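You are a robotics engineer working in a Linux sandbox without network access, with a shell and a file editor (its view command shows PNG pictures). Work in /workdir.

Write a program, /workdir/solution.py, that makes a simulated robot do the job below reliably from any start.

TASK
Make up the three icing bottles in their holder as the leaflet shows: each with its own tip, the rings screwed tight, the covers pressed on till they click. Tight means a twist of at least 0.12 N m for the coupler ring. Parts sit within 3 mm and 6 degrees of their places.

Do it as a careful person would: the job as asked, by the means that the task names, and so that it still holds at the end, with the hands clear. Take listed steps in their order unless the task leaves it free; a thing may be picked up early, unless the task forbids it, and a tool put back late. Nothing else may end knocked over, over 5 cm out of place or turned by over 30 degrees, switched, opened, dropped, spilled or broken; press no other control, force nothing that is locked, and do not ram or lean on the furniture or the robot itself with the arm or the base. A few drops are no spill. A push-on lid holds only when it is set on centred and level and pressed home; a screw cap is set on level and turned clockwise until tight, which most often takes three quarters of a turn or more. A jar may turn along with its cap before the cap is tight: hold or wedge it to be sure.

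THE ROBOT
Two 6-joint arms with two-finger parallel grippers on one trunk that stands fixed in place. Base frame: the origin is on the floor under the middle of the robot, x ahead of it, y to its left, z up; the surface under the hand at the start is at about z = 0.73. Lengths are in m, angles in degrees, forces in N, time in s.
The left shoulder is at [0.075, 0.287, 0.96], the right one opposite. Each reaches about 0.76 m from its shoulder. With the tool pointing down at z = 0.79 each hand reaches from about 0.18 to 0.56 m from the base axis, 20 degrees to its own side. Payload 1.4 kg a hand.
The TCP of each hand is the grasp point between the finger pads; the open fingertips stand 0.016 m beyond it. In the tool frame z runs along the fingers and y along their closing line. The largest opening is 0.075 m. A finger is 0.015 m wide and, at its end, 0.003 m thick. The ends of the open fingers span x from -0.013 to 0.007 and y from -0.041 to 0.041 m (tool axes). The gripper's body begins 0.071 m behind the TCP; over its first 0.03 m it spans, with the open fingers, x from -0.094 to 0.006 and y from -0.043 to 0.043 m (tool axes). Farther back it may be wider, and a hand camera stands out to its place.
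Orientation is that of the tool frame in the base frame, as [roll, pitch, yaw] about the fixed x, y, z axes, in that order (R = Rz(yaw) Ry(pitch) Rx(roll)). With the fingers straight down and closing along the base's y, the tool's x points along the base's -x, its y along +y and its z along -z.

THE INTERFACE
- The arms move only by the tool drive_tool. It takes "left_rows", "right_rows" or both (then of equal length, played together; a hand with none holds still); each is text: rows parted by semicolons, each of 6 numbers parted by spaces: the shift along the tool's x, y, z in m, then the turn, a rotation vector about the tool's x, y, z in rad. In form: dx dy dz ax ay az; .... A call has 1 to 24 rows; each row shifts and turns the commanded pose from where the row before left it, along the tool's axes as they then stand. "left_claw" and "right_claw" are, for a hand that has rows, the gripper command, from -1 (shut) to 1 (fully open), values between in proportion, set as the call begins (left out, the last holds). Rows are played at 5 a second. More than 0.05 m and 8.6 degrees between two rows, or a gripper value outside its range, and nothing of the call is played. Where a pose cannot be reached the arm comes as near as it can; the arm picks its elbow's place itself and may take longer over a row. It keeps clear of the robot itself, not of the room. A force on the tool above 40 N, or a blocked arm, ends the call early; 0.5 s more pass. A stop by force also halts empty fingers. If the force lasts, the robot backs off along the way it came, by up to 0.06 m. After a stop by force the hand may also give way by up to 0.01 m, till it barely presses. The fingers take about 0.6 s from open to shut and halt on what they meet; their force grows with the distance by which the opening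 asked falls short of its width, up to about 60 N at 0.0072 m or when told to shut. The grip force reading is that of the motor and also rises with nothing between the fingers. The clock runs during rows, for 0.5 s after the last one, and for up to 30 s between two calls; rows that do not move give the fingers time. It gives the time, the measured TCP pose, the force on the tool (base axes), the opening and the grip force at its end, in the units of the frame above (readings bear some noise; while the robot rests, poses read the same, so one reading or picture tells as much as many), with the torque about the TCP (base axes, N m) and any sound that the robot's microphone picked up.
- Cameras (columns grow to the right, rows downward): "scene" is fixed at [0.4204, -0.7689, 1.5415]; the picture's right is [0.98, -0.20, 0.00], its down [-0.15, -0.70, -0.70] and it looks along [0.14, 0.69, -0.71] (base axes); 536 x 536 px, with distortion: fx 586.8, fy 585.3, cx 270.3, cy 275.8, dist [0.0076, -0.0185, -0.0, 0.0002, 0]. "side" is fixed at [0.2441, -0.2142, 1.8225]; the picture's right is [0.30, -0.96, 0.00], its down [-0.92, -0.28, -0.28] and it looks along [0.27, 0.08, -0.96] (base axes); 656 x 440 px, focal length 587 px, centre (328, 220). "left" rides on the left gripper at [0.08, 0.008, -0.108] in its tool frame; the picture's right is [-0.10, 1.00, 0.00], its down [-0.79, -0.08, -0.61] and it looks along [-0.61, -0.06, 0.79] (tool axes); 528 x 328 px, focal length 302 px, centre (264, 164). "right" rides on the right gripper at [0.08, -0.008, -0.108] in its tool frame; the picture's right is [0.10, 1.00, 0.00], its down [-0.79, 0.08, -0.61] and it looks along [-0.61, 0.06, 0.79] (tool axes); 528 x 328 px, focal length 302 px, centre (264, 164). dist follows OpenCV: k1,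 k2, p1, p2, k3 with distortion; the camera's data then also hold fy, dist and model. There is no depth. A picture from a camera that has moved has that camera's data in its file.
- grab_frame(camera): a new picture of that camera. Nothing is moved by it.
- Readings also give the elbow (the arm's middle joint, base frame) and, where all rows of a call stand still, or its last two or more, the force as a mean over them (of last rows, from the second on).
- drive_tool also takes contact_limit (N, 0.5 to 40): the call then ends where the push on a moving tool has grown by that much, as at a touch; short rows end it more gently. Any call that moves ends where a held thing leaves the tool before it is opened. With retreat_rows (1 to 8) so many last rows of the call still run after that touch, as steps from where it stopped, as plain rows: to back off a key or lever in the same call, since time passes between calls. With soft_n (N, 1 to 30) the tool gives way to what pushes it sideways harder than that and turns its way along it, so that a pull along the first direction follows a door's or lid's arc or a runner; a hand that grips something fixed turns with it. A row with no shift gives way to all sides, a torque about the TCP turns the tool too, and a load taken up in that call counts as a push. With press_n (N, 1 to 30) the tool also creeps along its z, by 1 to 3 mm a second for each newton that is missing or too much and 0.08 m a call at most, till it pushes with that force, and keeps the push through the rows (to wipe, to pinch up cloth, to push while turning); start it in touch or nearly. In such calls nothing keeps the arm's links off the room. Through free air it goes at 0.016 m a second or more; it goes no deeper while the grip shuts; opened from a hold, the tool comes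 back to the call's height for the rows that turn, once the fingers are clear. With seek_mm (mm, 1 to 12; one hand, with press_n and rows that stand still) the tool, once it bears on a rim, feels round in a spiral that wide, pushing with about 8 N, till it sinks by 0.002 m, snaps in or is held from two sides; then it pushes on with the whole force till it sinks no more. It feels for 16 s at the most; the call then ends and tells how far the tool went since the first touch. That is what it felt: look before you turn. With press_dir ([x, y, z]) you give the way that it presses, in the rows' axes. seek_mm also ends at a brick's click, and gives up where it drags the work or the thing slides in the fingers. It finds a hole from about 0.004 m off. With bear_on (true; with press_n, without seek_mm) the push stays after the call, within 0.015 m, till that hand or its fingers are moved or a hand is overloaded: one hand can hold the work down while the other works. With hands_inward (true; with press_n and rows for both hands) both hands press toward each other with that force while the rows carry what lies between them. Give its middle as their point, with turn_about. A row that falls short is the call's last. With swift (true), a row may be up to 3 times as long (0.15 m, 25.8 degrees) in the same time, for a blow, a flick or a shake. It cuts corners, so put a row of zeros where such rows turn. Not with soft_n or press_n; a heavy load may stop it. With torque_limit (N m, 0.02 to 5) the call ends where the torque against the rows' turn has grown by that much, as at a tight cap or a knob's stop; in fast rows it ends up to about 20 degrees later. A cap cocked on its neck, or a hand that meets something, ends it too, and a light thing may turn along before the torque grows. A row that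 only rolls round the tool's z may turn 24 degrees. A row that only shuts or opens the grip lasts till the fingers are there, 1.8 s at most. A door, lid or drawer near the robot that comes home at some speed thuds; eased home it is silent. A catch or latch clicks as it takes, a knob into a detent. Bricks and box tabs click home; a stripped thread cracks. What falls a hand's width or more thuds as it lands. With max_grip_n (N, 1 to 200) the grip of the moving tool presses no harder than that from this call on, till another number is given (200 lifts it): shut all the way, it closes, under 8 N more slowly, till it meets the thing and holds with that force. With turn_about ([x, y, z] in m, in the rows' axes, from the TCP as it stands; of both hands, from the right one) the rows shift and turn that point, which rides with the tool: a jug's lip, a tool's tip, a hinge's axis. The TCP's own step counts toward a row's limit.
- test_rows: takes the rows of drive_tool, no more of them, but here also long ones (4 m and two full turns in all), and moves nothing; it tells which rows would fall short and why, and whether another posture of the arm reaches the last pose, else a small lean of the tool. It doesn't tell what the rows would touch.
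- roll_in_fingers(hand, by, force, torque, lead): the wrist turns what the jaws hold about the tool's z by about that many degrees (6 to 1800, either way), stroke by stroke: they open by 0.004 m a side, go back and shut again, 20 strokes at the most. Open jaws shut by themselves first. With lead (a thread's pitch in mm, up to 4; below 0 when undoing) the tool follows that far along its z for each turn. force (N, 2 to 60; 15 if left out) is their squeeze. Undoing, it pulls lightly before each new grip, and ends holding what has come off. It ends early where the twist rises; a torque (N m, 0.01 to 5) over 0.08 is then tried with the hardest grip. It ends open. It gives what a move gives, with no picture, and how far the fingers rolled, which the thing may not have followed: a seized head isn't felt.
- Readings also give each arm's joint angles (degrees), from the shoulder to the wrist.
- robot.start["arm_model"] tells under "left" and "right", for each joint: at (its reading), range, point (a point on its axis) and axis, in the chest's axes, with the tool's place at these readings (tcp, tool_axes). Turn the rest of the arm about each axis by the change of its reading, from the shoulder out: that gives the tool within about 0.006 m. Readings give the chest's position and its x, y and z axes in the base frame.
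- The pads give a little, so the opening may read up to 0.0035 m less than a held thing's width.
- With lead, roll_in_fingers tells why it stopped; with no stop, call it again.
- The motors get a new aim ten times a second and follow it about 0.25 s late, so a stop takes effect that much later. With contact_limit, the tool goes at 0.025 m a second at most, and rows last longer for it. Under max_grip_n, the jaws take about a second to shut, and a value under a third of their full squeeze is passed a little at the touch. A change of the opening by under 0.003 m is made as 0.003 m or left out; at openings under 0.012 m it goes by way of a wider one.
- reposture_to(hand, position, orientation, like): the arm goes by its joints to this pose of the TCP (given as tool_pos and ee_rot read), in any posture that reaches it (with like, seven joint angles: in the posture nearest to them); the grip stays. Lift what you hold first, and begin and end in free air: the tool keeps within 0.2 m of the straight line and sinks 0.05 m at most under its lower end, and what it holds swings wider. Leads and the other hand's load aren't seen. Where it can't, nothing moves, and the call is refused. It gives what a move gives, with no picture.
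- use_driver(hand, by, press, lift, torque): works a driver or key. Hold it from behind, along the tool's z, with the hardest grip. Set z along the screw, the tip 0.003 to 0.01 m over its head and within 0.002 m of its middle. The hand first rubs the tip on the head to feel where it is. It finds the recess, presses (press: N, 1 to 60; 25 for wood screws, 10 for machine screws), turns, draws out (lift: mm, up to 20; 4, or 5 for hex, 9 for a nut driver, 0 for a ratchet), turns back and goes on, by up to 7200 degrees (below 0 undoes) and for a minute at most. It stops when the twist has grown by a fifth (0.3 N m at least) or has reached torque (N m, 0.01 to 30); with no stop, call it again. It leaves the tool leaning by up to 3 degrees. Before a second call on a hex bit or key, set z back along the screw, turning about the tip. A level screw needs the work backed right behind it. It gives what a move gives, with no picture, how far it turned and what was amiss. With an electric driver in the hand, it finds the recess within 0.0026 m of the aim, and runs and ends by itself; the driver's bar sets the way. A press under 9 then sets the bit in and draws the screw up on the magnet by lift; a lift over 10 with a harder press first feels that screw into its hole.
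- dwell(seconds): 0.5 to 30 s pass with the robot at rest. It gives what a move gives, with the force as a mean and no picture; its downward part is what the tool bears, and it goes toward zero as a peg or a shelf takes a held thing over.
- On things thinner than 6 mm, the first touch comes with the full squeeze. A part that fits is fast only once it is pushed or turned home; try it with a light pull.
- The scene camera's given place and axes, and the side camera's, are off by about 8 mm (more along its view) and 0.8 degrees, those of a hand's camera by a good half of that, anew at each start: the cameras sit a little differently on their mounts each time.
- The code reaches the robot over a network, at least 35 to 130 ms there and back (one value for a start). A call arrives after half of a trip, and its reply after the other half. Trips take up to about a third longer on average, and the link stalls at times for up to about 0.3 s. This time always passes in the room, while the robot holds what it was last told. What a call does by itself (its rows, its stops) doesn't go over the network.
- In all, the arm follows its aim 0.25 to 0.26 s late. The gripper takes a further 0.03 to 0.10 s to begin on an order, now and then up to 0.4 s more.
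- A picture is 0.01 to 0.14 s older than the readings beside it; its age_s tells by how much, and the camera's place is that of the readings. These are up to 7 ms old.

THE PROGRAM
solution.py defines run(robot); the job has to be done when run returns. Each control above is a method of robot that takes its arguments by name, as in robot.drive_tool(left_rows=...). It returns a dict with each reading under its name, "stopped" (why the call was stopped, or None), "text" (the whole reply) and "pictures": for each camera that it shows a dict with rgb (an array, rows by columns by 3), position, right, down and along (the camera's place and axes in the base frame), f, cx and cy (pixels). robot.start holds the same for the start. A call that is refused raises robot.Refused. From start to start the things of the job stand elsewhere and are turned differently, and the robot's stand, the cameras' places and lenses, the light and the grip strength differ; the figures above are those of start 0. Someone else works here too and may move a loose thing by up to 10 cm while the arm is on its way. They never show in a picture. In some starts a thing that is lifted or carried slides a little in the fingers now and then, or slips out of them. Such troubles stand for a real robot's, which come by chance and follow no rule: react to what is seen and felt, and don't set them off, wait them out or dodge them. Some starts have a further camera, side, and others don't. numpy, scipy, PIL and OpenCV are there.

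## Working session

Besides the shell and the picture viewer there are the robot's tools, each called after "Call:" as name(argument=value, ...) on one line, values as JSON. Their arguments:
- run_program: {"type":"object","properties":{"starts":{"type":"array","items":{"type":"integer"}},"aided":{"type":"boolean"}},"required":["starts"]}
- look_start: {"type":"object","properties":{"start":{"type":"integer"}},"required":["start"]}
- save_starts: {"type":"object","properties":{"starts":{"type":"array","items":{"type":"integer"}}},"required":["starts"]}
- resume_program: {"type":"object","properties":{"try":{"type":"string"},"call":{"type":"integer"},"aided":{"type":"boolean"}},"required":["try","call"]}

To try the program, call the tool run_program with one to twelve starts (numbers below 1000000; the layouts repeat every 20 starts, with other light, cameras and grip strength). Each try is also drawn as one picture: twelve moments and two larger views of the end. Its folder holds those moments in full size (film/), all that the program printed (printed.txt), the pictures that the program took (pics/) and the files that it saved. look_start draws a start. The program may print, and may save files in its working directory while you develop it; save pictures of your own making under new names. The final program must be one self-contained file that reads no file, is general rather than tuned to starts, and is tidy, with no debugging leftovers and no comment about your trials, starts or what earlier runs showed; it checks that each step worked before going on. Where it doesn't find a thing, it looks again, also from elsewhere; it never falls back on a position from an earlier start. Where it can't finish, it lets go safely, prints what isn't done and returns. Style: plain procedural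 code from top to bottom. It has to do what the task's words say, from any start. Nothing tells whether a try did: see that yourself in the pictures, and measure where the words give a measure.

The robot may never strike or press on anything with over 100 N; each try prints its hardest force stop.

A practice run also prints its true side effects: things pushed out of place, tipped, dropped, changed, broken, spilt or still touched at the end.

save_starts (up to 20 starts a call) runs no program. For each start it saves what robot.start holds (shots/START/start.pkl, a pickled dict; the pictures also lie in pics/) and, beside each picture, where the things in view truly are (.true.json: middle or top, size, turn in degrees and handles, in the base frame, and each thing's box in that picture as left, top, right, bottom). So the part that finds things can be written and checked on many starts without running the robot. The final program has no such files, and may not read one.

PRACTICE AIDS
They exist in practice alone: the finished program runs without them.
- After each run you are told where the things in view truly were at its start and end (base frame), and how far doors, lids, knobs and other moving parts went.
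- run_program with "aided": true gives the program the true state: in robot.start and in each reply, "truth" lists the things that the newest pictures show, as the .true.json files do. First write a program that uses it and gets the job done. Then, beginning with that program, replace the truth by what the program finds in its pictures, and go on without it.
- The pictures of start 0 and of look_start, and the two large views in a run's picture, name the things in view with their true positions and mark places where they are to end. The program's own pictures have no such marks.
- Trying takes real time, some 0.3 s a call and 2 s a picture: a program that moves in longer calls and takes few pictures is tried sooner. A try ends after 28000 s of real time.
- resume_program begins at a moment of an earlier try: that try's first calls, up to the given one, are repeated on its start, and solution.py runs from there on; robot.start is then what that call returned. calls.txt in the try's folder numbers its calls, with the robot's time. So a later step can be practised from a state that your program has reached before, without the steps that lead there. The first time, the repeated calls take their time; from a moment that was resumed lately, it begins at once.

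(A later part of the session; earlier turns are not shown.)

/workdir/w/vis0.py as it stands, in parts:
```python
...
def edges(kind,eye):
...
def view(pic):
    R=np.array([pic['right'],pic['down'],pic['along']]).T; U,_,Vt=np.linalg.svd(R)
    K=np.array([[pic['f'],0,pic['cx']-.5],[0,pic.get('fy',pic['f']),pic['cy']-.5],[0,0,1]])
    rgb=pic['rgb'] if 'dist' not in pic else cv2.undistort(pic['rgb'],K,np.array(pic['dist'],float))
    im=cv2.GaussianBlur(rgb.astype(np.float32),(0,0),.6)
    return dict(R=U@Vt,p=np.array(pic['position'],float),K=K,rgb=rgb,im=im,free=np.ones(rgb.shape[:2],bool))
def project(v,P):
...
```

View /workdir/w/m.png

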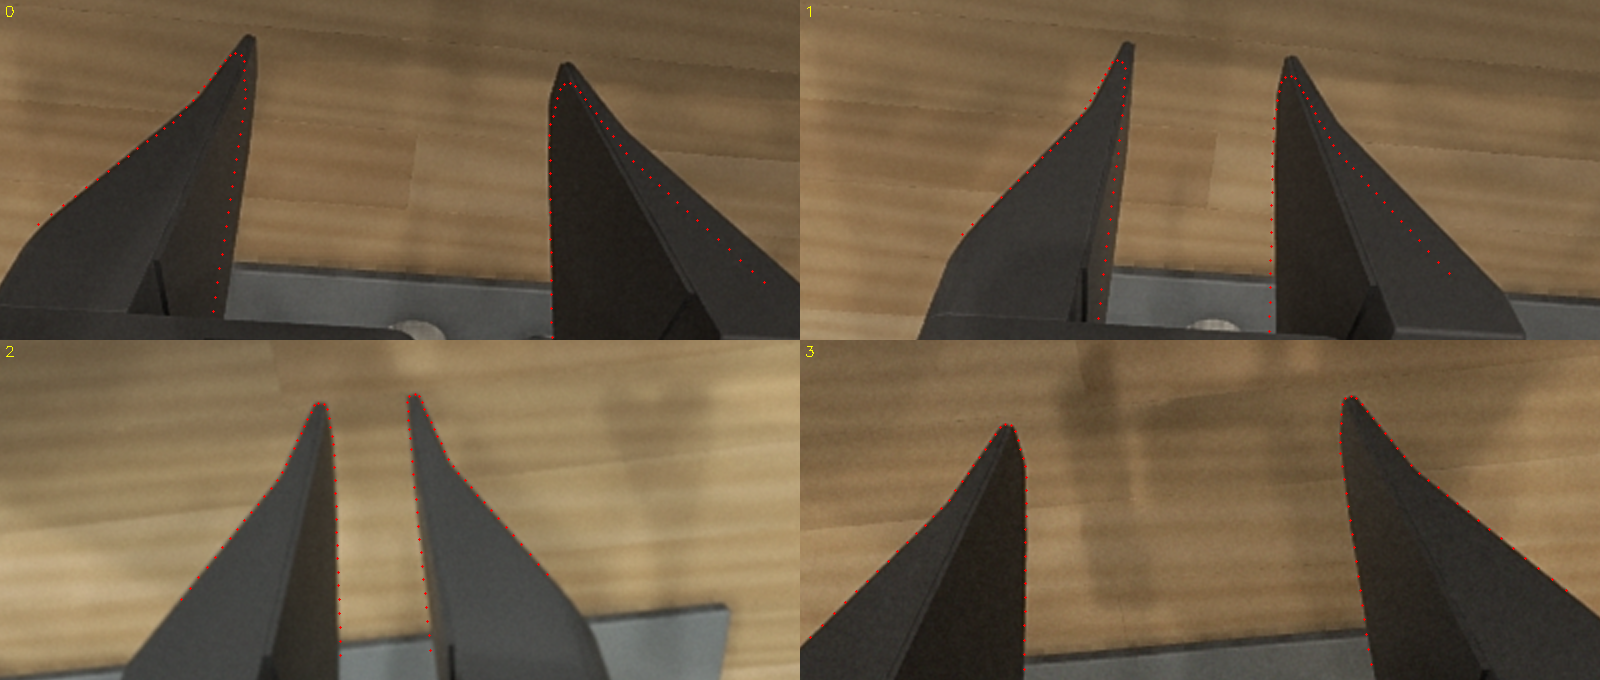

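```bash
mkdir -p /workdir/src; cd /workdir; cat > src/a_model.py <<'E'
"""Make up three icing bottles in their holder.

The hand cameras match outlines of the known parts to the edges in their pictures. One filter
holds where every part is and how far each arm truly lies from its readings.
"""
import itertools

import cv2
import numpy as np
from scipy.spatial.transform import Rotation

HANDS = ("left", "right")
UP = np.array([0.0, 0.0, 1.0])

# ---------------------------------------------------------------- shapes (mm)

# Turned parts: (height, half flat side, radius, is a visible line), from the foot up the outside.
PROFILES = {
    "bottle": [(0, 13.7, 0, 0), (0, 13.7, 8.3, 0), (72, 13.7, 8.3, 1), (80, 13.7, 8.3, 0),
               (87.5, 0, 17.2, 0), (87.6, 0, 14.4, 0), (99.3, 0, 14.4, 0), (99.3, 0, 10.1, 0),
               (108.5, 0, 9.2, 0), (111, 0, 7.9, 0), (111, 0, 5.7, 1), (100, 0, 5.7, 0)],
    "tip": [(0, 0, 0, 0), (0, 0, 14.2, 0), (1.5, 0, 14.2, 0), (1.5, 0, 12.6, 0),
            (10, 0, 11.7, 0), (42, 0, 3.8, 0), (42, 0, 0, 0)],
    "ring": [(0, 0, 15.5, 0), (0, 0, 18.8, 0), (13.1, 0, 18.8, 0), (16, 0, 17.2, 0),
             (16, 0, 12.8, 1), (13, 0, 12.8, 0)],
    "cover": [(0, 0, 0, 0), (0, 0, 10.1, 0), (16, 0, 10.1, 0), (20, 0, 7.5, 0), (20, 0, 0, 0)],
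}
HOLDER = (42, 128, 46)  # half depth, half length, height
POCKET_PITCH, POCKET_HALF, POCKET_FLOOR = 82, 23.2, 6
DOT_RADIUS, DOT_HEIGHT = 10, 24
BOARD = (120, 370, 8)
# A finger's outline in the tool frame: (x, distance out from its pad, z).
FINGER = np.array([(-39, 0, -24.6), (-6.9, 0, 14.4), (5, 0, 16), (5.9, 2.7, 16),
                   (6, 7.6, -11.5), (6.3, 20.5, -42.9)])
# Balls that hold each kind: (height of the centre, radius).
BALLS = {"holder": (23, 137), "bottle": (55, 63), "tip": (20, 26), "ring": (8, 21),
         "cover": (10, 16), "hand": (-60, 130)}


# ---------------------------------------------------------------- poses

def pose(position=(0, 0, 0), turn=(0, 0, 0)):
    """The 4x4 pose of a position and a rotation vector or matrix."""
    out = np.eye(4)
    out[:3, :3] = turn if np.ndim(turn) == 2 else cv2.Rodrigues(np.array(turn, float))[0]
    out[:3, 3] = position
    return out


def inverse(a):
    return pose(-a[:3, 3] @ a[:3, :3], a[:3, :3].T)


def carry(a, points):
    return np.asarray(points) @ a[:3, :3].T + a[:3, 3]


def nudged(a, twist):
    """Pose a, shifted and turned about its own origin along the base axes."""
    return pose(a[:3, 3] + twist[:3], pose(turn=twist[3:])[:3, :3] @ a[:3, :3])


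def gap(a, b):
    """The twist that nudges pose a to pose b."""
    turn = Rotation.from_matrix(b[:3, :3] @ a[:3, :3].T).as_rotvec()
    return np.r_[b[:3, 3] - a[:3, 3], turn]


def raised(a, height):
    return pose(UP * height) @ a


def spun(degrees):
    return pose(turn=UP * np.radians(degrees))


def tool_at(position, yaw, tilt):
    """A tool that heads along yaw, its fingers tilted forward from straight down (degrees)."""
    down = pose(turn=(0, np.pi - np.radians(tilt), 0))
    return pose(position) @ spun(yaw) @ down


def heading(a):
    return np.degrees(np.arctan2(-a[0, 1], a[1, 1]))


def lean(a):
    return np.degrees(np.arccos(np.clip(a[2, 2], -1, 1)))


def norm(a):
    return np.linalg.norm(a, axis=-1)


# ---------------------------------------------------------------- outlines and solids

def turned_mesh(kind, sides=48):
    angle = (np.arange(sides) + 0.5) * 2 * np.pi / sides
    circle = np.c_[np.cos(angle), np.sin(angle)]
    return np.array([np.c_[flat * np.sign(circle) + radius * circle, np.full(sides, z)]
                     for z, flat, radius, _ in PROFILES[kind]])


MESHES = {kind: turned_mesh(kind) for kind in PROFILES}


def rectangle(y, half_x, half_y, z):
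    return np.array([(sx * half_x, y + sy * half_y, z)
                     for sx, sy in ((-1, -1), (1, -1), (1, 1), (-1, 1))], float)


def outline(thing, eye):
    """Both ends of the lines that a thing may show to an eye, in its own frame (mm)."""
    kind = thing["kind"]
    if kind in PROFILES:
        here = MESHES[kind]
        beside = np.roll(here, -1, 1)
        normal = np.cross(beside[1:] - here[:-1], here[1:] - beside[:-1])
        middle = (here[1:] + here[:-1] + beside[1:] + beside[:-1]) / 4
        facing = (normal * (eye - middle)).sum(2) > 0
        marked = np.array([row[3] for row in PROFILES[kind][1:-1]], bool)[:, None]
        along = facing != np.roll(facing, 1, 1)
        around = (facing[1:] != facing[:-1]) | (marked & facing[1:])
        return (np.r_[here[:-1][along], here[1:-1][around]],
                np.r_[here[1:][along], beside[1:-1][around]])
    if kind == "hand":
        fingers = [(FINGER + (0, thing["width"] * 500, 0)) * (1, side, 1) for side in (-1, 1)]
        return np.vstack([f[:-1] for f in fingers]), np.vstack([f[1:] for f in fingers])
    if kind == "board":
        start = rectangle(0, *BOARD)
        end = np.roll(start, -1, 0)
        middle = (start + end)[:, :2] / 2
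        near = (middle * (eye[:2] - middle)).sum(1) > 0
        drop = np.outer(near, UP * BOARD[2])
        return start - drop, end - drop
    loops = [rectangle(0, *HOLDER[:2], 0), rectangle(0, *HOLDER)]
    angle = np.arange(24) * np.pi / 12
    for y in (-POCKET_PITCH, 0, POCKET_PITCH):
        loops.append(rectangle(y, POCKET_HALF, POCKET_HALF, HOLDER[2]))
        loops.append(np.c_[np.full(24, -HOLDER[0] - 0.3), y + DOT_RADIUS * np.cos(angle),
                           DOT_HEIGHT + DOT_RADIUS * np.sin(angle)])
    return (np.vstack(loops + loops[:1]),
            np.vstack([np.roll(loop, -1, 0) for loop in loops] + loops[1:2]))


def least(*values):
    return np.min(np.broadcast_arrays(*values), axis=0)


def depth_inside(thing, points):
    """About how deep points of a thing's own frame lie in it; negative outside (mm)."""
    kind = thing["kind"]
    x, y, z = np.abs(points[..., 0]), np.abs(points[..., 1]), points[..., 2]
    if kind == "hand":
        x, out = points[..., 0], y - thing["width"] * 500
        thick = np.interp(z, (-60, -43, -11.5, 16), (27, 22, 8, 3))
        finger = least(out, thick - out, 6.5 - x, 16.5 - z, z + 75, (x + 20 - 0.85 * z) * 0.76,
                       x + 90)
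        rack = least(8 - x, x + 94, np.maximum(45, thing["width"] * 500 + 27) - y, -52 - z, z + 101)
        wrist = least(40 - np.hypot(x + 45, y), -100 - z, z + 250)
        stalk = least(7 - np.hypot(y, z + 108), x, 80 - x)
        camera = 24 - np.sqrt((x - 86) ** 2 + y ** 2 + (z + 116) ** 2)
        return np.max([finger, rack, wrist, stalk, camera], axis=0)
    if kind == "board":
        return least(BOARD[0] - x, BOARD[1] - y, BOARD[2] - z)
    if kind == "holder":
        pocket = np.maximum(x, np.minimum(y, np.abs(y - POCKET_PITCH))) - POCKET_HALF
        return least(HOLDER[0] - x, HOLDER[1] - y, z, HOLDER[2] - z,
                     np.maximum(pocket, POCKET_FLOOR - z))
    rows = np.array(PROFILES[kind], float)
    side = rows[1:np.argmax(rows[:, 0]) + 1]
    heights = side[:, 0] + np.arange(len(side)) * 1e-3
    flat, radius = np.interp(z, heights, side[:, 1]), np.interp(z, heights, side[:, 2])
    wall = radius - np.hypot(np.maximum(x - flat, 0), np.maximum(y - flat, 0))
    hole = np.hypot(x, y) - rows[-1, 2] if kind == "ring" else np.inf
    return least(wall, z, heights[-1] - z, hole)
E
cat > src/b_filter.py <<'E'


# ---------------------------------------------------------------- the arms

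JOINTS = [0, 1, 3, 4, 5, 6]  # the third entry of the readings is no joint


def arm_chain(hand, angles):
    """The tool pose at these joint angles, and its twist for a radian of each joint."""
    moved, points, axes = hand["chest"], [], []
    for point, axis, change in zip(hand["points"], hand["axes"], np.radians(angles - hand["zero"])):
        points.append(carry(moved, point))
        axes.append(moved[:3, :3] @ axis)
        turn = pose(turn=axis * change)
        turn[:3, 3] = point - turn[:3, :3] @ point
        moved = moved @ turn
    tool = moved @ hand["tool"]
    return tool, np.r_[np.cross(axes, tool[:3, 3] - np.array(points)).T, np.array(axes).T]


def solve_arm(hand, goal, angles=None):
    """Joint angles that put the tool at the goal with room to spare, or None."""
    angles = hand["zero"] if angles is None else angles
    low, high = hand["limits"].T
    for _ in range(20):
        tool, jacobian = arm_chain(hand, angles)
        miss = gap(tool, goal)
        if norm(miss[:3]) < 3e-4 and norm(miss[3:]) < 2e-3:
            return angles
        step = np.linalg.solve(jacobian.T @ jacobian + 1e-5 * np.eye(6), jacobian.T @ miss)
        step *= min(1, 0.4 / np.abs(step).max())
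        angles = np.clip(angles + np.degrees(step), low, high)
    return None


def error_terms(hand, angles):
    """How the unknowns of an arm twist its tool: joint zeros, wrist, stand and passing play."""
    tool, jacobian = arm_chain(hand, angles)
    return np.hstack([jacobian, np.kron(np.eye(2), tool[:3, :3]), np.eye(6), np.eye(6)])


# ---------------------------------------------------------------- the filter

def spread(shift, turn):
    """Variances of a pose from its spread in mm and in degrees, each one value or three."""
    return np.r_[np.ones(3) * shift / 1000, np.ones(3) * np.radians(turn)] ** 2


PLAY = spread(0.9, 0.25)
ARM_DOUBT = np.r_[np.radians([0.6, 0.7, 0.7, 1.3, 1.3, 1.3]) ** 2,
                  spread(3, (1.2, 1.2, 2.5)), spread(4, 0.5), PLAY]


def add_frame(world, variances, **frame):
    """Enter a hand, camera or thing, with its unknowns, in the filter."""
    size = len(world["doubt"])
    frame["slots"] = np.arange(size, size + len(variances))
    world["doubt"] = np.pad(world["doubt"], (0, len(variances)))
    world["doubt"][frame["slots"], frame["slots"]] = variances
    world["frames"].append(frame)
    return frame


def attach(world, thing, parent, link, variances):
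    """Say anew where a thing is on its parent (None for the base), and how surely."""
    thing.update(parent=parent, link=link, known=True)
    slots = thing["slots"]
    world["doubt"][slots] = world["doubt"][:, slots] = 0
    world["doubt"][slots, slots] = variances


def loosen(world, thing, variances):
    world["doubt"][thing["slots"], thing["slots"]] += variances


def where(frame):
    """The best guess of a frame's true pose."""
    if frame["kind"] == "hand":
        return nudged(frame["read"], frame["terms"] @ frame["errors"])
    return frame["link"] if frame["parent"] is None else where(frame["parent"]) @ frame["link"]


def sensitivity(world, frame):
    """The twist of a frame about the base origin for a unit of each unknown."""
    out = np.zeros((6, len(world["doubt"])))
    while frame is not None:
        at = where(frame)
        is_hand = frame["kind"] == "hand"
        own = frame["terms"] if is_hand else np.kron(np.eye(2), at[:3, :3])
        out[:, frame["slots"]] = np.r_[own[:3] + np.cross(at[:3, 3], own[3:].T).T, own[3:]]
        frame = None if is_hand else frame["parent"]
    return out


def correct(world, change):
    for frame in world["frames"]:
        step = change[frame["slots"]]
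        if frame["kind"] == "hand":
            frame["errors"] = frame["errors"] + step
        else:
            frame["link"] = frame["link"] @ pose(step[:3], step[3:])


def snapshot(world):
    return [dict(frame) for frame in world["frames"]], world["doubt"].copy()


def restore(world, saved):
    for frame, old in zip(world["frames"], saved[0]):
        frame.update(old)
    world["doubt"] = saved[1].copy()


def known_things(world):
    return [frame for frame in world["frames"] if frame.get("known")]


# ---------------------------------------------------------------- pictures

CHANNELS = np.float32([[0.33, 0.33, 0.33], [1, -1, 0], [0.5, 0.5, -1]]).T


def camera_pose(picture):
    axes = np.array([picture["right"], picture["down"], picture["along"]]).T
    return pose(picture["position"], Rotation.from_matrix(axes).as_matrix())


def make_view(picture, camera):
    smooth = cv2.GaussianBlur(picture["rgb"].astype(np.float32), (0, 0), 0.6)
    return {"camera": camera, "image": smooth, "focal": picture["f"],
            "centre": np.array([picture["cx"], picture["cy"]]) - 0.5}


def project(view, eye, points):
    local = carry(inverse(eye), points)
    return local[..., :2] / np.maximum(local[..., 2:], 1e-3) * view["focal"] + view["centre"]


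def in_picture(view, pixels):
    size = view["image"].shape[1::-1]
    return ((pixels > 2) & (pixels < np.subtract(size, 3))).all(-1)


def hidden(world, eye, points, own=None):
    """Which points are covered, seen from the eye, by the known things or by a hand."""
    covered = np.zeros(len(points), bool)
    length = norm(eye[:3, 3] - points)
    ray = (eye[:3, 3] - points) / length[:, None]
    for thing in known_things(world) + [world[name] for name in HANDS]:
        if thing["kind"] == "board" or (thing is own and thing["kind"] == "hand"):
            continue
        at = where(thing)
        height, radius = np.array(BALLS[thing["kind"]]) / 1000
        offset = carry(at, UP * height) - points
        nearest = (offset * ray).sum(1)
        half = np.sqrt(np.maximum(radius ** 2 - norm(offset) ** 2 + nearest ** 2, 0))
        first, last = np.maximum(nearest - half, 0.001), np.minimum(nearest + half, length - 0.04)
        test = np.flatnonzero((first < last) & ~covered)
        steps = np.linspace(0, 1, min(60, int(radius / 0.0012))) ** 1.5
        along = first[test, None] + (last - first)[test, None] * steps
        inside = carry(inverse(at), points[test, None] + along[..., None] * ray[test, None])
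        margin = 0.15 if thing is own else -0.8 if thing["kind"] == "hand" else 0
        covered[test] = depth_inside(thing, inside * 1000).max(1, initial=-9) > margin
    return covered


def outline_points(view, eye, thing, at, spacing=2.5):
    """Points and directions along a thing's outline, about evenly spaced in the picture."""
    start, end = (carry(at, ends / 1000)
                  for ends in outline(thing, carry(inverse(at), eye[:3, 3]) * 1000))
    length = norm(project(view, eye, start) - project(view, eye, end))
    length = np.minimum(length, norm(end - start) * (400 if thing["kind"] == "board" else 5000))
    total = np.r_[0, np.cumsum(length)]
    marks = np.arange(spacing / 2, total[-1], spacing)
    line = np.searchsorted(total, marks) - 1
    run = (end - start)[line]
    points = start[line] + run * ((marks - total[line]) / length[line])[:, None]
    return points, run / norm(run)[:, None]


def visible_outline(world, view, thing):
    """The part of a thing's outline that the picture should show, in the thing's own frame."""
    eye, at = where(view["camera"]), where(thing)
    points, runs = outline_points(view, eye, thing, at)
    keep = in_picture(view, project(view, eye, points)) & (carry(inverse(eye), points)[:, 2] > 0.04)
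    keep[keep] = ~hidden(world, eye, points[keep], thing)
    return carry(inverse(at), points[keep]), runs[keep] @ at[:3, :3]


def pixels_and_normals(view, eye, points, runs):
    pixels = project(view, eye, points)
    along = project(view, eye, points + runs * 1e-4) - pixels
    along /= norm(along)[..., None] + 1e-12
    return pixels, along[..., ::-1] * (-1, 1)


def nearest_edges(view, pixels, normals, reach):
    """For each pixel, how far along its normal the likeliest edge lies, and how clear it is."""
    far = np.ceil(2.5 * reach) + 1
    steps = np.arange(-far, far + 0.1, 0.5)
    colours = 0
    for aside in (-1, 0, 1):
        spots = pixels + aside * normals[:, ::-1] * (1, -1)
        spots = (spots[:, None] + steps[:, None] * normals[:, None]).astype(np.float32)
        colours = colours + cv2.remap(view["image"], spots, None, cv2.INTER_LINEAR,
                                      borderMode=cv2.BORDER_REPLICATE) / 3
    slope = norm((colours[:, 2:] - colours[:, :-2]) @ CHANNELS)
    contrast = (slope / (colours[:, 1:-1].mean(2) + 25))[:, 1:-1] ** 2
    before, here, after = slope[:, :-2], slope[:, 1:-1], slope[:, 2:]
    clear = contrast / (contrast + 0.06 ** 2) * ((here >= after) & (here > before))
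    offset = steps[2:-2] + 0.25 * np.clip(
        (before - after) / np.minimum(before - 2 * here + after, -1e-6), -1, 1)
    best = np.arange(len(pixels)), (clear * np.exp(-0.5 * (offset / reach) ** 2)).argmax(1)
    return offset[best], clear[best]


def match(world, view, things, rounds=7):
    """Update the filter so that these things' outlines lie on the picture's edges.

    Gives for each thing that is in sight the share of its outline that does.
    """
    prior, total = world["doubt"], np.zeros(len(world["doubt"]))
    reach, shares, shown, gain = {}, {}, {}, prior
    for turn in range(rounds):
        eye, eye_twist = where(view["camera"]), sensitivity(world, view["camera"])
        found = []
        for thing in things:
            name, at = thing["name"], where(thing)
            if turn % 3 == 0:
                shown[name] = visible_outline(world, view, thing)
            if len(shown[name][0]) < 8:
                continue
            points = carry(at, shown[name][0])
            pixels, normals = pixels_and_normals(view, eye, points, shown[name][1] @ at[:3, :3].T)
            local = carry(inverse(eye), points)
            pull = normals * view["focal"] / local[:, 2:]
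            pull = np.c_[pull, -(pull * local[:, :2]).sum(1) / local[:, 2]] @ eye[:3, :3].T
            rows = np.c_[pull, np.cross(points, pull)]
            twist = sensitivity(world, thing) - eye_twist
            unsure = np.sqrt(((rows @ (twist @ prior @ twist.T)) * rows).sum(1).mean())
            reach[name] = max(1, 0.7 * reach[name]) if name in reach else np.clip(unsure, 1.5, 7)
            offset, clear = nearest_edges(view, pixels, normals, reach[name])
            shares[name] = np.mean(clear * np.exp(-0.5 * offset ** 2))
            found.append((rows, twist, offset, clear, reach[name]))
        step = np.zeros_like(total)
        for _ in range(3):
            weight, push = np.zeros_like(prior), np.zeros_like(total)
            for rows, twist, offset, clear, near in found:
                miss = (offset - rows @ (twist @ step)) / near
                weighted = rows.T * clear / (1 + 2 * miss ** 2) ** 2 / (1.2 * near) ** 2
                weight += twist.T @ (weighted @ rows) @ twist
                push += twist.T @ (weighted @ offset)
            gain = np.linalg.solve(np.eye(len(prior)) + prior @ weight, prior)
            step = gain @ (push + weight @ total) - total
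        correct(world, step)
        total += step
    world["doubt"] = (gain + gain.T) / 2
    return {name: share for name, share in shares.items() if len(shown[name][0]) >= 8}


def edge_map(view, blur):
    """How strongly each pixel's edge runs, by doubled direction."""
    across, down = (cv2.Sobel(view["image"], cv2.CV_32F, *axis) / 8 @ CHANNELS
                    for axis in ((1, 0), (0, 1)))
    xx, yy, xy = (across ** 2).sum(2), (down ** 2).sum(2), (across * down).sum(2)
    scale = xx + yy + (0.05 * (view["image"].mean(2) + 25)) ** 2
    return cv2.GaussianBlur(np.dstack([xx - yy, 2 * xy]) / scale[..., None], (0, 0), blur)


def read_map(image, pixels):
    column = np.clip(np.rint(pixels[..., 0]), 0, image.shape[1] - 1).astype(int)
    row = np.clip(np.rint(pixels[..., 1]), 0, image.shape[0] - 1).astype(int)
    return image[row, column]


def edge_scores(view, edges, eye, points, runs, shifts):
    """How well an outline meets the edges for each of many shifts in space."""
    normals = pixels_and_normals(view, eye, points, runs)[1]
    doubled = np.c_[normals[:, 0] ** 2 - normals[:, 1] ** 2, 2 * normals.prod(1)]
    pixels = project(view, eye, points + shifts[:, None])
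    return ((read_map(edges, pixels) * doubled).sum(2) * in_picture(view, pixels)).mean(1)


def grid(*ranges):
    return np.array(list(itertools.product(*ranges)), float)
E
cat > src/c_move.py <<'E'


# ---------------------------------------------------------------- readings and moves

class Trouble(Exception):
    """A step that could not be done."""


def new_world(robot):
    """The filter with both hands and their cameras, as the robot starts."""
    start = robot.start
    world = {"robot": robot, "frames": [], "doubt": np.zeros((0, 0))}
    for name in HANDS:
        model = start["arm_model"][name]
        axes = np.array(model["axis"], float)[JOINTS]
        limits = np.array(model["range"], float)[JOINTS] + (6, -6)
        limits[2, 0] = 30  # the elbow stays bent
        tool = Rotation.from_matrix(np.transpose(model["tool_axes"])).as_matrix()
        hand = world[name] = add_frame(
            world, ARM_DOUBT, kind="hand", name=name, errors=np.zeros(24), held=None, claw=1,
            chest=pose(start["chest position"], np.transpose(start["chest axes"])),
            points=np.array(model["point"])[JOINTS], axes=axes / norm(axes)[:, None],
            zero=np.array(model["at"])[JOINTS], limits=limits, tool=pose(model["tcp"], tool),
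            read=read_pose(start, name), aim=read_pose(start, name))
        hand["mount"] = inverse(hand["read"]) @ camera_pose(start["pictures"][name])
        hand["camera"] = add_frame(world, spread((3, 3, 5), 0.35), kind="camera", name=name,
                                   parent=hand, link=hand["mount"])
    take_readings(world, start)
    return world


def read_pose(reply, name):
    turn = Rotation.from_euler("xyz", reply[name + "_ee_rot"], degrees=True)
    return pose(reply[name + "_tool_pos"], turn.as_matrix())


def take_readings(world, reply):
    """Note a reply's readings; the play that was seen in an arm fades as it moves on."""
    for name in HANDS:
        hand, read = world[name], read_pose(reply, name)
        moved = gap(hand["read"], read)
        keep = np.exp(-norm(moved[:3]) / 0.1 - norm(moved[3:]) / 0.5)
        play = hand["slots"][-6:]
        world["doubt"][play] *= keep
        world["doubt"][:, play] *= keep
        world["doubt"][play, play] += (1 - keep ** 2) * PLAY
        angles = np.array(reply[name + "_joint angles"])[JOINTS]
        hand.update(read=read, angles=angles, terms=error_terms(hand, angles),
                    errors=hand["errors"] * np.r_[np.ones(18), np.full(6, keep)],
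                    width=reply[name + "_width"], force=np.array(reply[name + "_ft_force"]))


def snap(world, hand):
    """A new picture from a hand's camera."""
    picture = world["robot"].grab_frame(camera=hand["name"])["pictures"][hand["name"]]
    hand["read"] = camera_pose(picture) @ inverse(hand["mount"])
    return make_view(picture, hand["camera"])


def between(a, b, step=0.03, turn=6):
    """Poses from just after a up to b, no more than a step (m) and a turn (degrees) apart."""
    twist = gap(a, b)
    count = int(max(norm(twist[:3]) / step, np.degrees(norm(twist[3:])) / turn)) + 1
    return [nudged(a, twist * (k + 1) / count) for k in range(count)]


def play(world, hand, aims, **options):
    """Lead a hand's command through these poses; gives the last reply."""
    name = hand["name"]
    for first in range(0, len(aims), 24):
        rows = []
        for aim in aims[first:first + 24]:
            twist = gap(hand["aim"], aim).reshape(2, 3) @ hand["aim"][:3, :3]
            rows.append(" ".join(f"{value:.6f}" for value in twist.ravel()))
            hand["aim"] = aim
        reply = world["robot"].drive_tool(**{name + "_rows": "; ".join(rows)}, **options)
        take_readings(world, reply)
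        if reply["stopped"]:
            hand["aim"] = hand["read"]
            break
    return reply


def aim_for(hand, goal):
    """The reading at which the tool truly stands at the goal."""
    angles = solve_arm(hand, goal, hand["angles"])
    terms = hand["terms"] if angles is None else error_terms(hand, angles)
    return nudged(goal, -terms @ hand["errors"])


def move(world, hand, goals, step=0.03, turn=6, **options):
    """Go in straight lines through these true poses."""
    aims = [hand["aim"]]
    for goal in goals:
        aims += between(aims[-1], aim_for(hand, goal), step, turn)
    return play(world, hand, aims[1:], **options)


def settle(world, hand, goal, within=0.0005, tries=8):
    """Make up for the joints' friction till the tool truly stands at the goal."""
    for _ in range(tries):
        miss = gap(where(hand), goal)
        if norm(miss[:3]) < within and np.degrees(norm(miss[3:])) < 0.5:
            break
        play(world, hand, between(hand["aim"], nudged(hand["aim"], miss), 0.01))


def set_jaws(world, hand, opening, force=200):
    """Open or shut the jaws to this opening (m), squeezing with this force (N) at the most."""
    claw = float(np.clip(opening / 0.0375 - 1, -1, 1))
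    return play(world, hand, [hand["aim"]], max_grip_n=force, **{hand["name"] + "_claw": claw})


def calibrate_camera(world, hand):
    """Find how a camera sits on its mount from the fingers in its picture."""
    view = snap(world, hand)
    camera = hand["camera"]
    eye = where(camera)
    points, runs = outline_points(view, eye, hand, where(hand), 5)
    shifts = grid(range(-12, 13), range(-12, 13), range(-16, 17, 2)) / 1000
    scores = edge_scores(view, edge_map(view, 1.5), eye, points, runs, -shifts @ eye[:3, :3].T)
    camera["link"] = camera["link"] @ pose(shifts[scores.argmax()])
    return match(world, view, [hand]).get(hand["name"], 0)
E
cat > src/dev.py <<'E'


# ---- development hooks
import pickle, time, os
np.set_printoptions(linewidth=200, suppress=True, precision=1)
DEV = {"f": None, "n": 0, "truth": None, "views": [], "clock": 0, "world": None}
def log(*a):
    if DEV["f"] is None: DEV["f"] = open("log.txt", "w")
    print("[%d %.0fs]" % (DEV["n"], DEV["clock"]), *a, file=DEV["f"], flush=True)
def mm(v): return np.round(np.asarray(v) * 1000, 1)
def tw(t): return "%s %s" % (mm(t[:3]), np.round(np.degrees(t[3:]), 1))
def show(a): return "%s yaw %.1f lean %.1f" % (mm(a[:3, 3]), heading(a), lean(a))
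class Spy:
    def __init__(s, robot): s.r = robot; s.start = robot.start; s.Refused = robot.Refused; DEV["truth"] = robot.start.get("truth")
    def __getattr__(s, k):
        def call(**kw):
            DEV["n"] += 1
            r = getattr(s.r, k)(**kw)
            DEV["clock"] = r.get("clock", DEV["clock"]); DEV["reply"] = r
            if r.get("truth"): DEV["truth"] = r["truth"]
            extra = [l for l in r["text"].split("\n") if not l.startswith(("left_", "right_", "chest", "clock", "taken", "left joints", "right joints"))]
            if extra or r["stopped"]: log("REPLY", k, r["stopped"], extra)
            return r
        return call
def overlay(world, view, k=2):
    im = cv2.resize(view["image"].clip(0, 255).astype(np.uint8), None, fx=k, fy=k, interpolation=cv2.INTER_CUBIC)
    eye = where(view["camera"])
    for t in known_things(world) + [view["camera"]["parent"]]:
        for u in project(view, eye, carry(where(t), visible_outline(world, view, t)[0])):
            cv2.circle(im, (int(round((u[0] + .5) * k - .5)), int(round((u[1] + .5) * k - .5))), 1 if k > 2 else 0, (255, 0, 0) if t["kind"] != "hand" else (0, 255, 255), -1)
    return im[::-1, ::-1]
def save_view(world, view, tag=""):
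    os.makedirs("ov", exist_ok=True)
    cv2.imwrite("ov/%04d_%s_%s.jpg" % (DEV["n"], view["camera"]["name"][0], tag), overlay(world, view)[:, :, ::-1], [cv2.IMWRITE_JPEG_QUALITY, 92, cv2.IMWRITE_JPEG_SAMPLING_FACTOR, cv2.IMWRITE_JPEG_SAMPLING_FACTOR_444])
def truth_near(thing):
    word = {"holder": "holder", "bottle": "icing bottle", "tip": "piping", "ring": "ring", "cover": "cover", "board": "board"}[thing["kind"]]
    c = carry(where(thing), UP * {"holder": .023, "bottle": .0555, "tip": .021, "ring": .008, "cover": .01, "board": .004}[thing["kind"]])
    T = [t for t in DEV["truth"] or [] if word in t["name"]]
    if not T: return "no truth"
    t = min(T, key=lambda t: norm(np.array(t["centre"]) - c))
    return "est %s lean %.1f | true %s yaw %s tilt %s" % (mm(c), lean(where(thing)), t["centre"], t["yaw"], t["tilt"])
def things_from_truth(world, truth):
    count = {}
    for t in truth:
        n = t["name"]; kind = [k for w, k in (("holder", "holder"), ("board", "board"), ("icing", "bottle"), ("piping", "tip"), ("ring", "ring"), ("cover", "cover")) if w in n][0]
        count[kind] = count.get(kind, 0) + 1
        name = kind if kind in ("holder", "board") else n.split()[0] + " " + kind if kind in ("bottle", "tip") else "%s %d" % (kind, count[kind])
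        world[name] = add_frame(world, spread((.5, .5, .1), (.05, .05, .3 if kind in ("bottle", "holder", "board") else 0)), kind=kind, name=name, parent=None, known=True,
                                link=pose([*t["centre"][:2], t["foot_top_z"][0]]) @ spun(t["yaw"] + 90))
def coarse_camera(world, view):
    hand = view["camera"]["parent"]; edges = edge_map(view, 2); eye = where(view["camera"])
    P, T = [], []
    for t in known_things(world):
        p, r = visible_outline(world, view, t); P.append(carry(where(t), p)[::2]); T.append((r @ where(t)[:3, :3].T)[::2])
    P, T = np.vstack(P), np.vstack(T)
    turns = np.radians(grid(range(-8, 9), range(-8, 9), (-5, -2.5, 0, 2.5, 5)))
    sc = [edge_scores(view, edges, eye @ pose(turn=w), P, T, np.zeros((1, 3)))[0] for w in turns]
    hand["errors"] = hand["errors"].copy(); tool = where(hand)
    want = gap(tool, eye @ pose(turn=turns[np.argmax(sc)]) @ inverse(view["camera"]["link"]))
    hand["errors"][6:12] += (want.reshape(2, 3) @ tool[:3, :3]).ravel()
E
cat > src/exp1.py <<'E'
def dlook(world, hand, tag="", coarse=False):
    view = snap(world, hand); before = where(hand); t = time.time()
    if coarse: coarse_camera(world, view)
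    s = match(world, view, known_things(world))
    log("look", tag, hand["name"], "moved", tw(gap(before, where(hand))), {k: round(float(v), 2) for k, v in s.items()}, "%.2fs" % (time.time() - t))
    save_view(world, view, tag); return s
def prepare(robot):
    robot = Spy(robot); world = new_world(robot); L, R = world["left"], world["right"]
    for h, y in ((L, .3), (R, -.3)):
        move(world, h, [tool_at((.27, y, .95), 0, 0), tool_at((.25, y, .85), 0, -10)])
        for w in (.075, .03):
            set_jaws(world, h, w); log("mount", calibrate_camera(world, h), tw(gap(h["mount"], h["camera"]["link"])), h["width"])
        set_jaws(world, h, .075); move(world, h, [tool_at((.3, y, .97), 0, 0)])
    things_from_truth(world, json_truth())
    for h, ps in ((L, [((.42, .2, .97), 0, 0), ((.45, .1, .92), -20, 20)]), (R, [((.42, -.15, .95), 10, 0), ((.45, -.2, .85), 20, 30)])):
        for i, p in enumerate(ps):
            move(world, h, [tool_at(*p)]); dlook(world, h, "cal", i == 0)
        move(world, h, [tool_at((.35, .3 if h is L else -.3, .95), 0, 20)])
    return world, L, R
def json_truth():
    T = [("marble bottle holder", .532, .035, -90), ("bottle board", .522, .035, -90), ("pink icing bottle", .582, .335, -84), ("green icing bottle", .542, .235, -99), ("yellow icing bottle", .472, .335, -76),
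         ("gold piping tip", .597, -.15, -90), ("black piping tip", .522, -.15, -90), ("silver piping tip", .447, -.15, -90)] + [(n, x, y, -90) for n, y in (("coupler ring", -.22), ("tip cover", -.285)) for x in (.447, .522, .597)]
    return [dict(name=n, centre=[x, y, 0], yaw=a, foot_top_z=[.73 if "board" in n else .738]) for n, x, y, a in T]
E
cat > src/run1.py <<'E'
def run(robot):
    world, L, R = prepare(robot)
    for h, ps in ((L, [((.53, .035, .86), -10, 30), ((.53, .035, .85), -10, 30), ((.532, .033, .85), -10, 30), ((.53, .115, .86), 0, 30), ((.53, -.047, .87), 0, 35), ((.35, .3, .95), 0, 20)]), (R, [((.53, -.047, .86), 20, 30), ((.53, -.047, .84), 20, 30), ((.53, .035, .86), 30, 35), ((.52, -.22, .79), 0, 35), ((.45, -.285, .79), 0, 45)])):
        for p in ps:
            goal = tool_at(*p); move(world, h, [goal])
            for k in range(7):
                miss = gap(where(h), goal); log("  miss", tw(miss), "lag", tw(gap(h["read"], h["aim"])), h["force"])
                play(world, h, between(h["aim"], nudged(h["aim"], miss), 0.01))
            dlook(world, h, "servo")
E
cat > mk.sh <<'E'
#!/bin/bash
cd /workdir/src; cat "$@" > ../solution.py; python3 -m py_compile ../solution.py
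E
chmod +x mk.sh; ./mk.sh a_model.py b_filter.py c_move.py dev.py exp1.py run1.py
```

```text
(no output)
```

Call:
run_program(starts=[0], aided=true)

```text
start 0: the program ran to its end; ended at 114 s after 123 calls; force stops 0; side effects: none; picture: runs/005_start0/film.png
truly, at the start (base frame, m): marble bottle holder middle [0.532, 0.035, 0.761], turned -90.0 degrees; pink icing bottle middle [0.582, 0.335, 0.793], turned -84.0 degrees; gold piping tip middle [0.597, -0.15, 0.759], turned -90.0 degrees; green icing bottle middle [0.542, 0.235, 0.793], turned -99.0 degrees; silver piping tip middle [0.447, -0.15, 0.759], turned -90.0 degrees; yellow icing bottle middle [0.472, 0.335, 0.793], turned -76.0 degrees; black piping tip middle [0.522, -0.15, 0.759], turned -90.0 degrees; coupler ring middle [0.447, -0.22, 0.746], turned 180.0 degrees; tip cover middle [0.447, -0.285, 0.748], turned 180.0 degrees; coupler ring middle [0.522, -0.22, 0.746], turned 180.0 degrees; tip cover middle [0.522, -0.285, 0.748], turned 180.0 degrees; coupler ring middle [0.597, -0.22, 0.746], turned 180.0 degrees; tip cover middle [0.597, -0.285, 0.748], turned 180.0 degrees; bottle board middle [0.522, 0.035, 0.734], turned -90.0 degrees
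truly, at the end (base frame, m): marble bottle holder middle [0.532, 0.035, 0.761], turned -90.0 degrees; pink icing bottle middle [0.582, 0.335, 0.793], turned -84.0 degrees; gold piping tip middle [0.597, -0.15, 0.759], turned -90.0 degrees; green icing bottle middle [0.542, 0.235, 0.793], turned -99.0 degrees; silver piping tip middle [0.434, -0.085, 0.759], turned -96.0 degrees; yellow icing bottle middle [0.472, 0.335, 0.793], turned -76.0 degrees; black piping tip middle [0.51, -0.185, 0.759], turned -94.0 degrees; coupler ring middle [0.447, -0.22, 0.746], turned 180.0 degrees; tip cover middle [0.447, -0.285, 0.748], turned 180.0 degrees; coupler ring middle [0.522, -0.22, 0.746], turned 180.0 degrees; tip cover middle [0.522, -0.285, 0.748], turned 180.0 degrees; coupler ring middle [0.597, -0.22, 0.746], turned 180.0 degrees; tip cover middle [0.597, -0.285, 0.748], turned 180.0 degrees; bottle board middle [0.522, 0.035, 0.734], turned -90.0 degrees; icing bottle leaflet middle [0.801, -0.315, 0.863], turned -85.0 degrees
```

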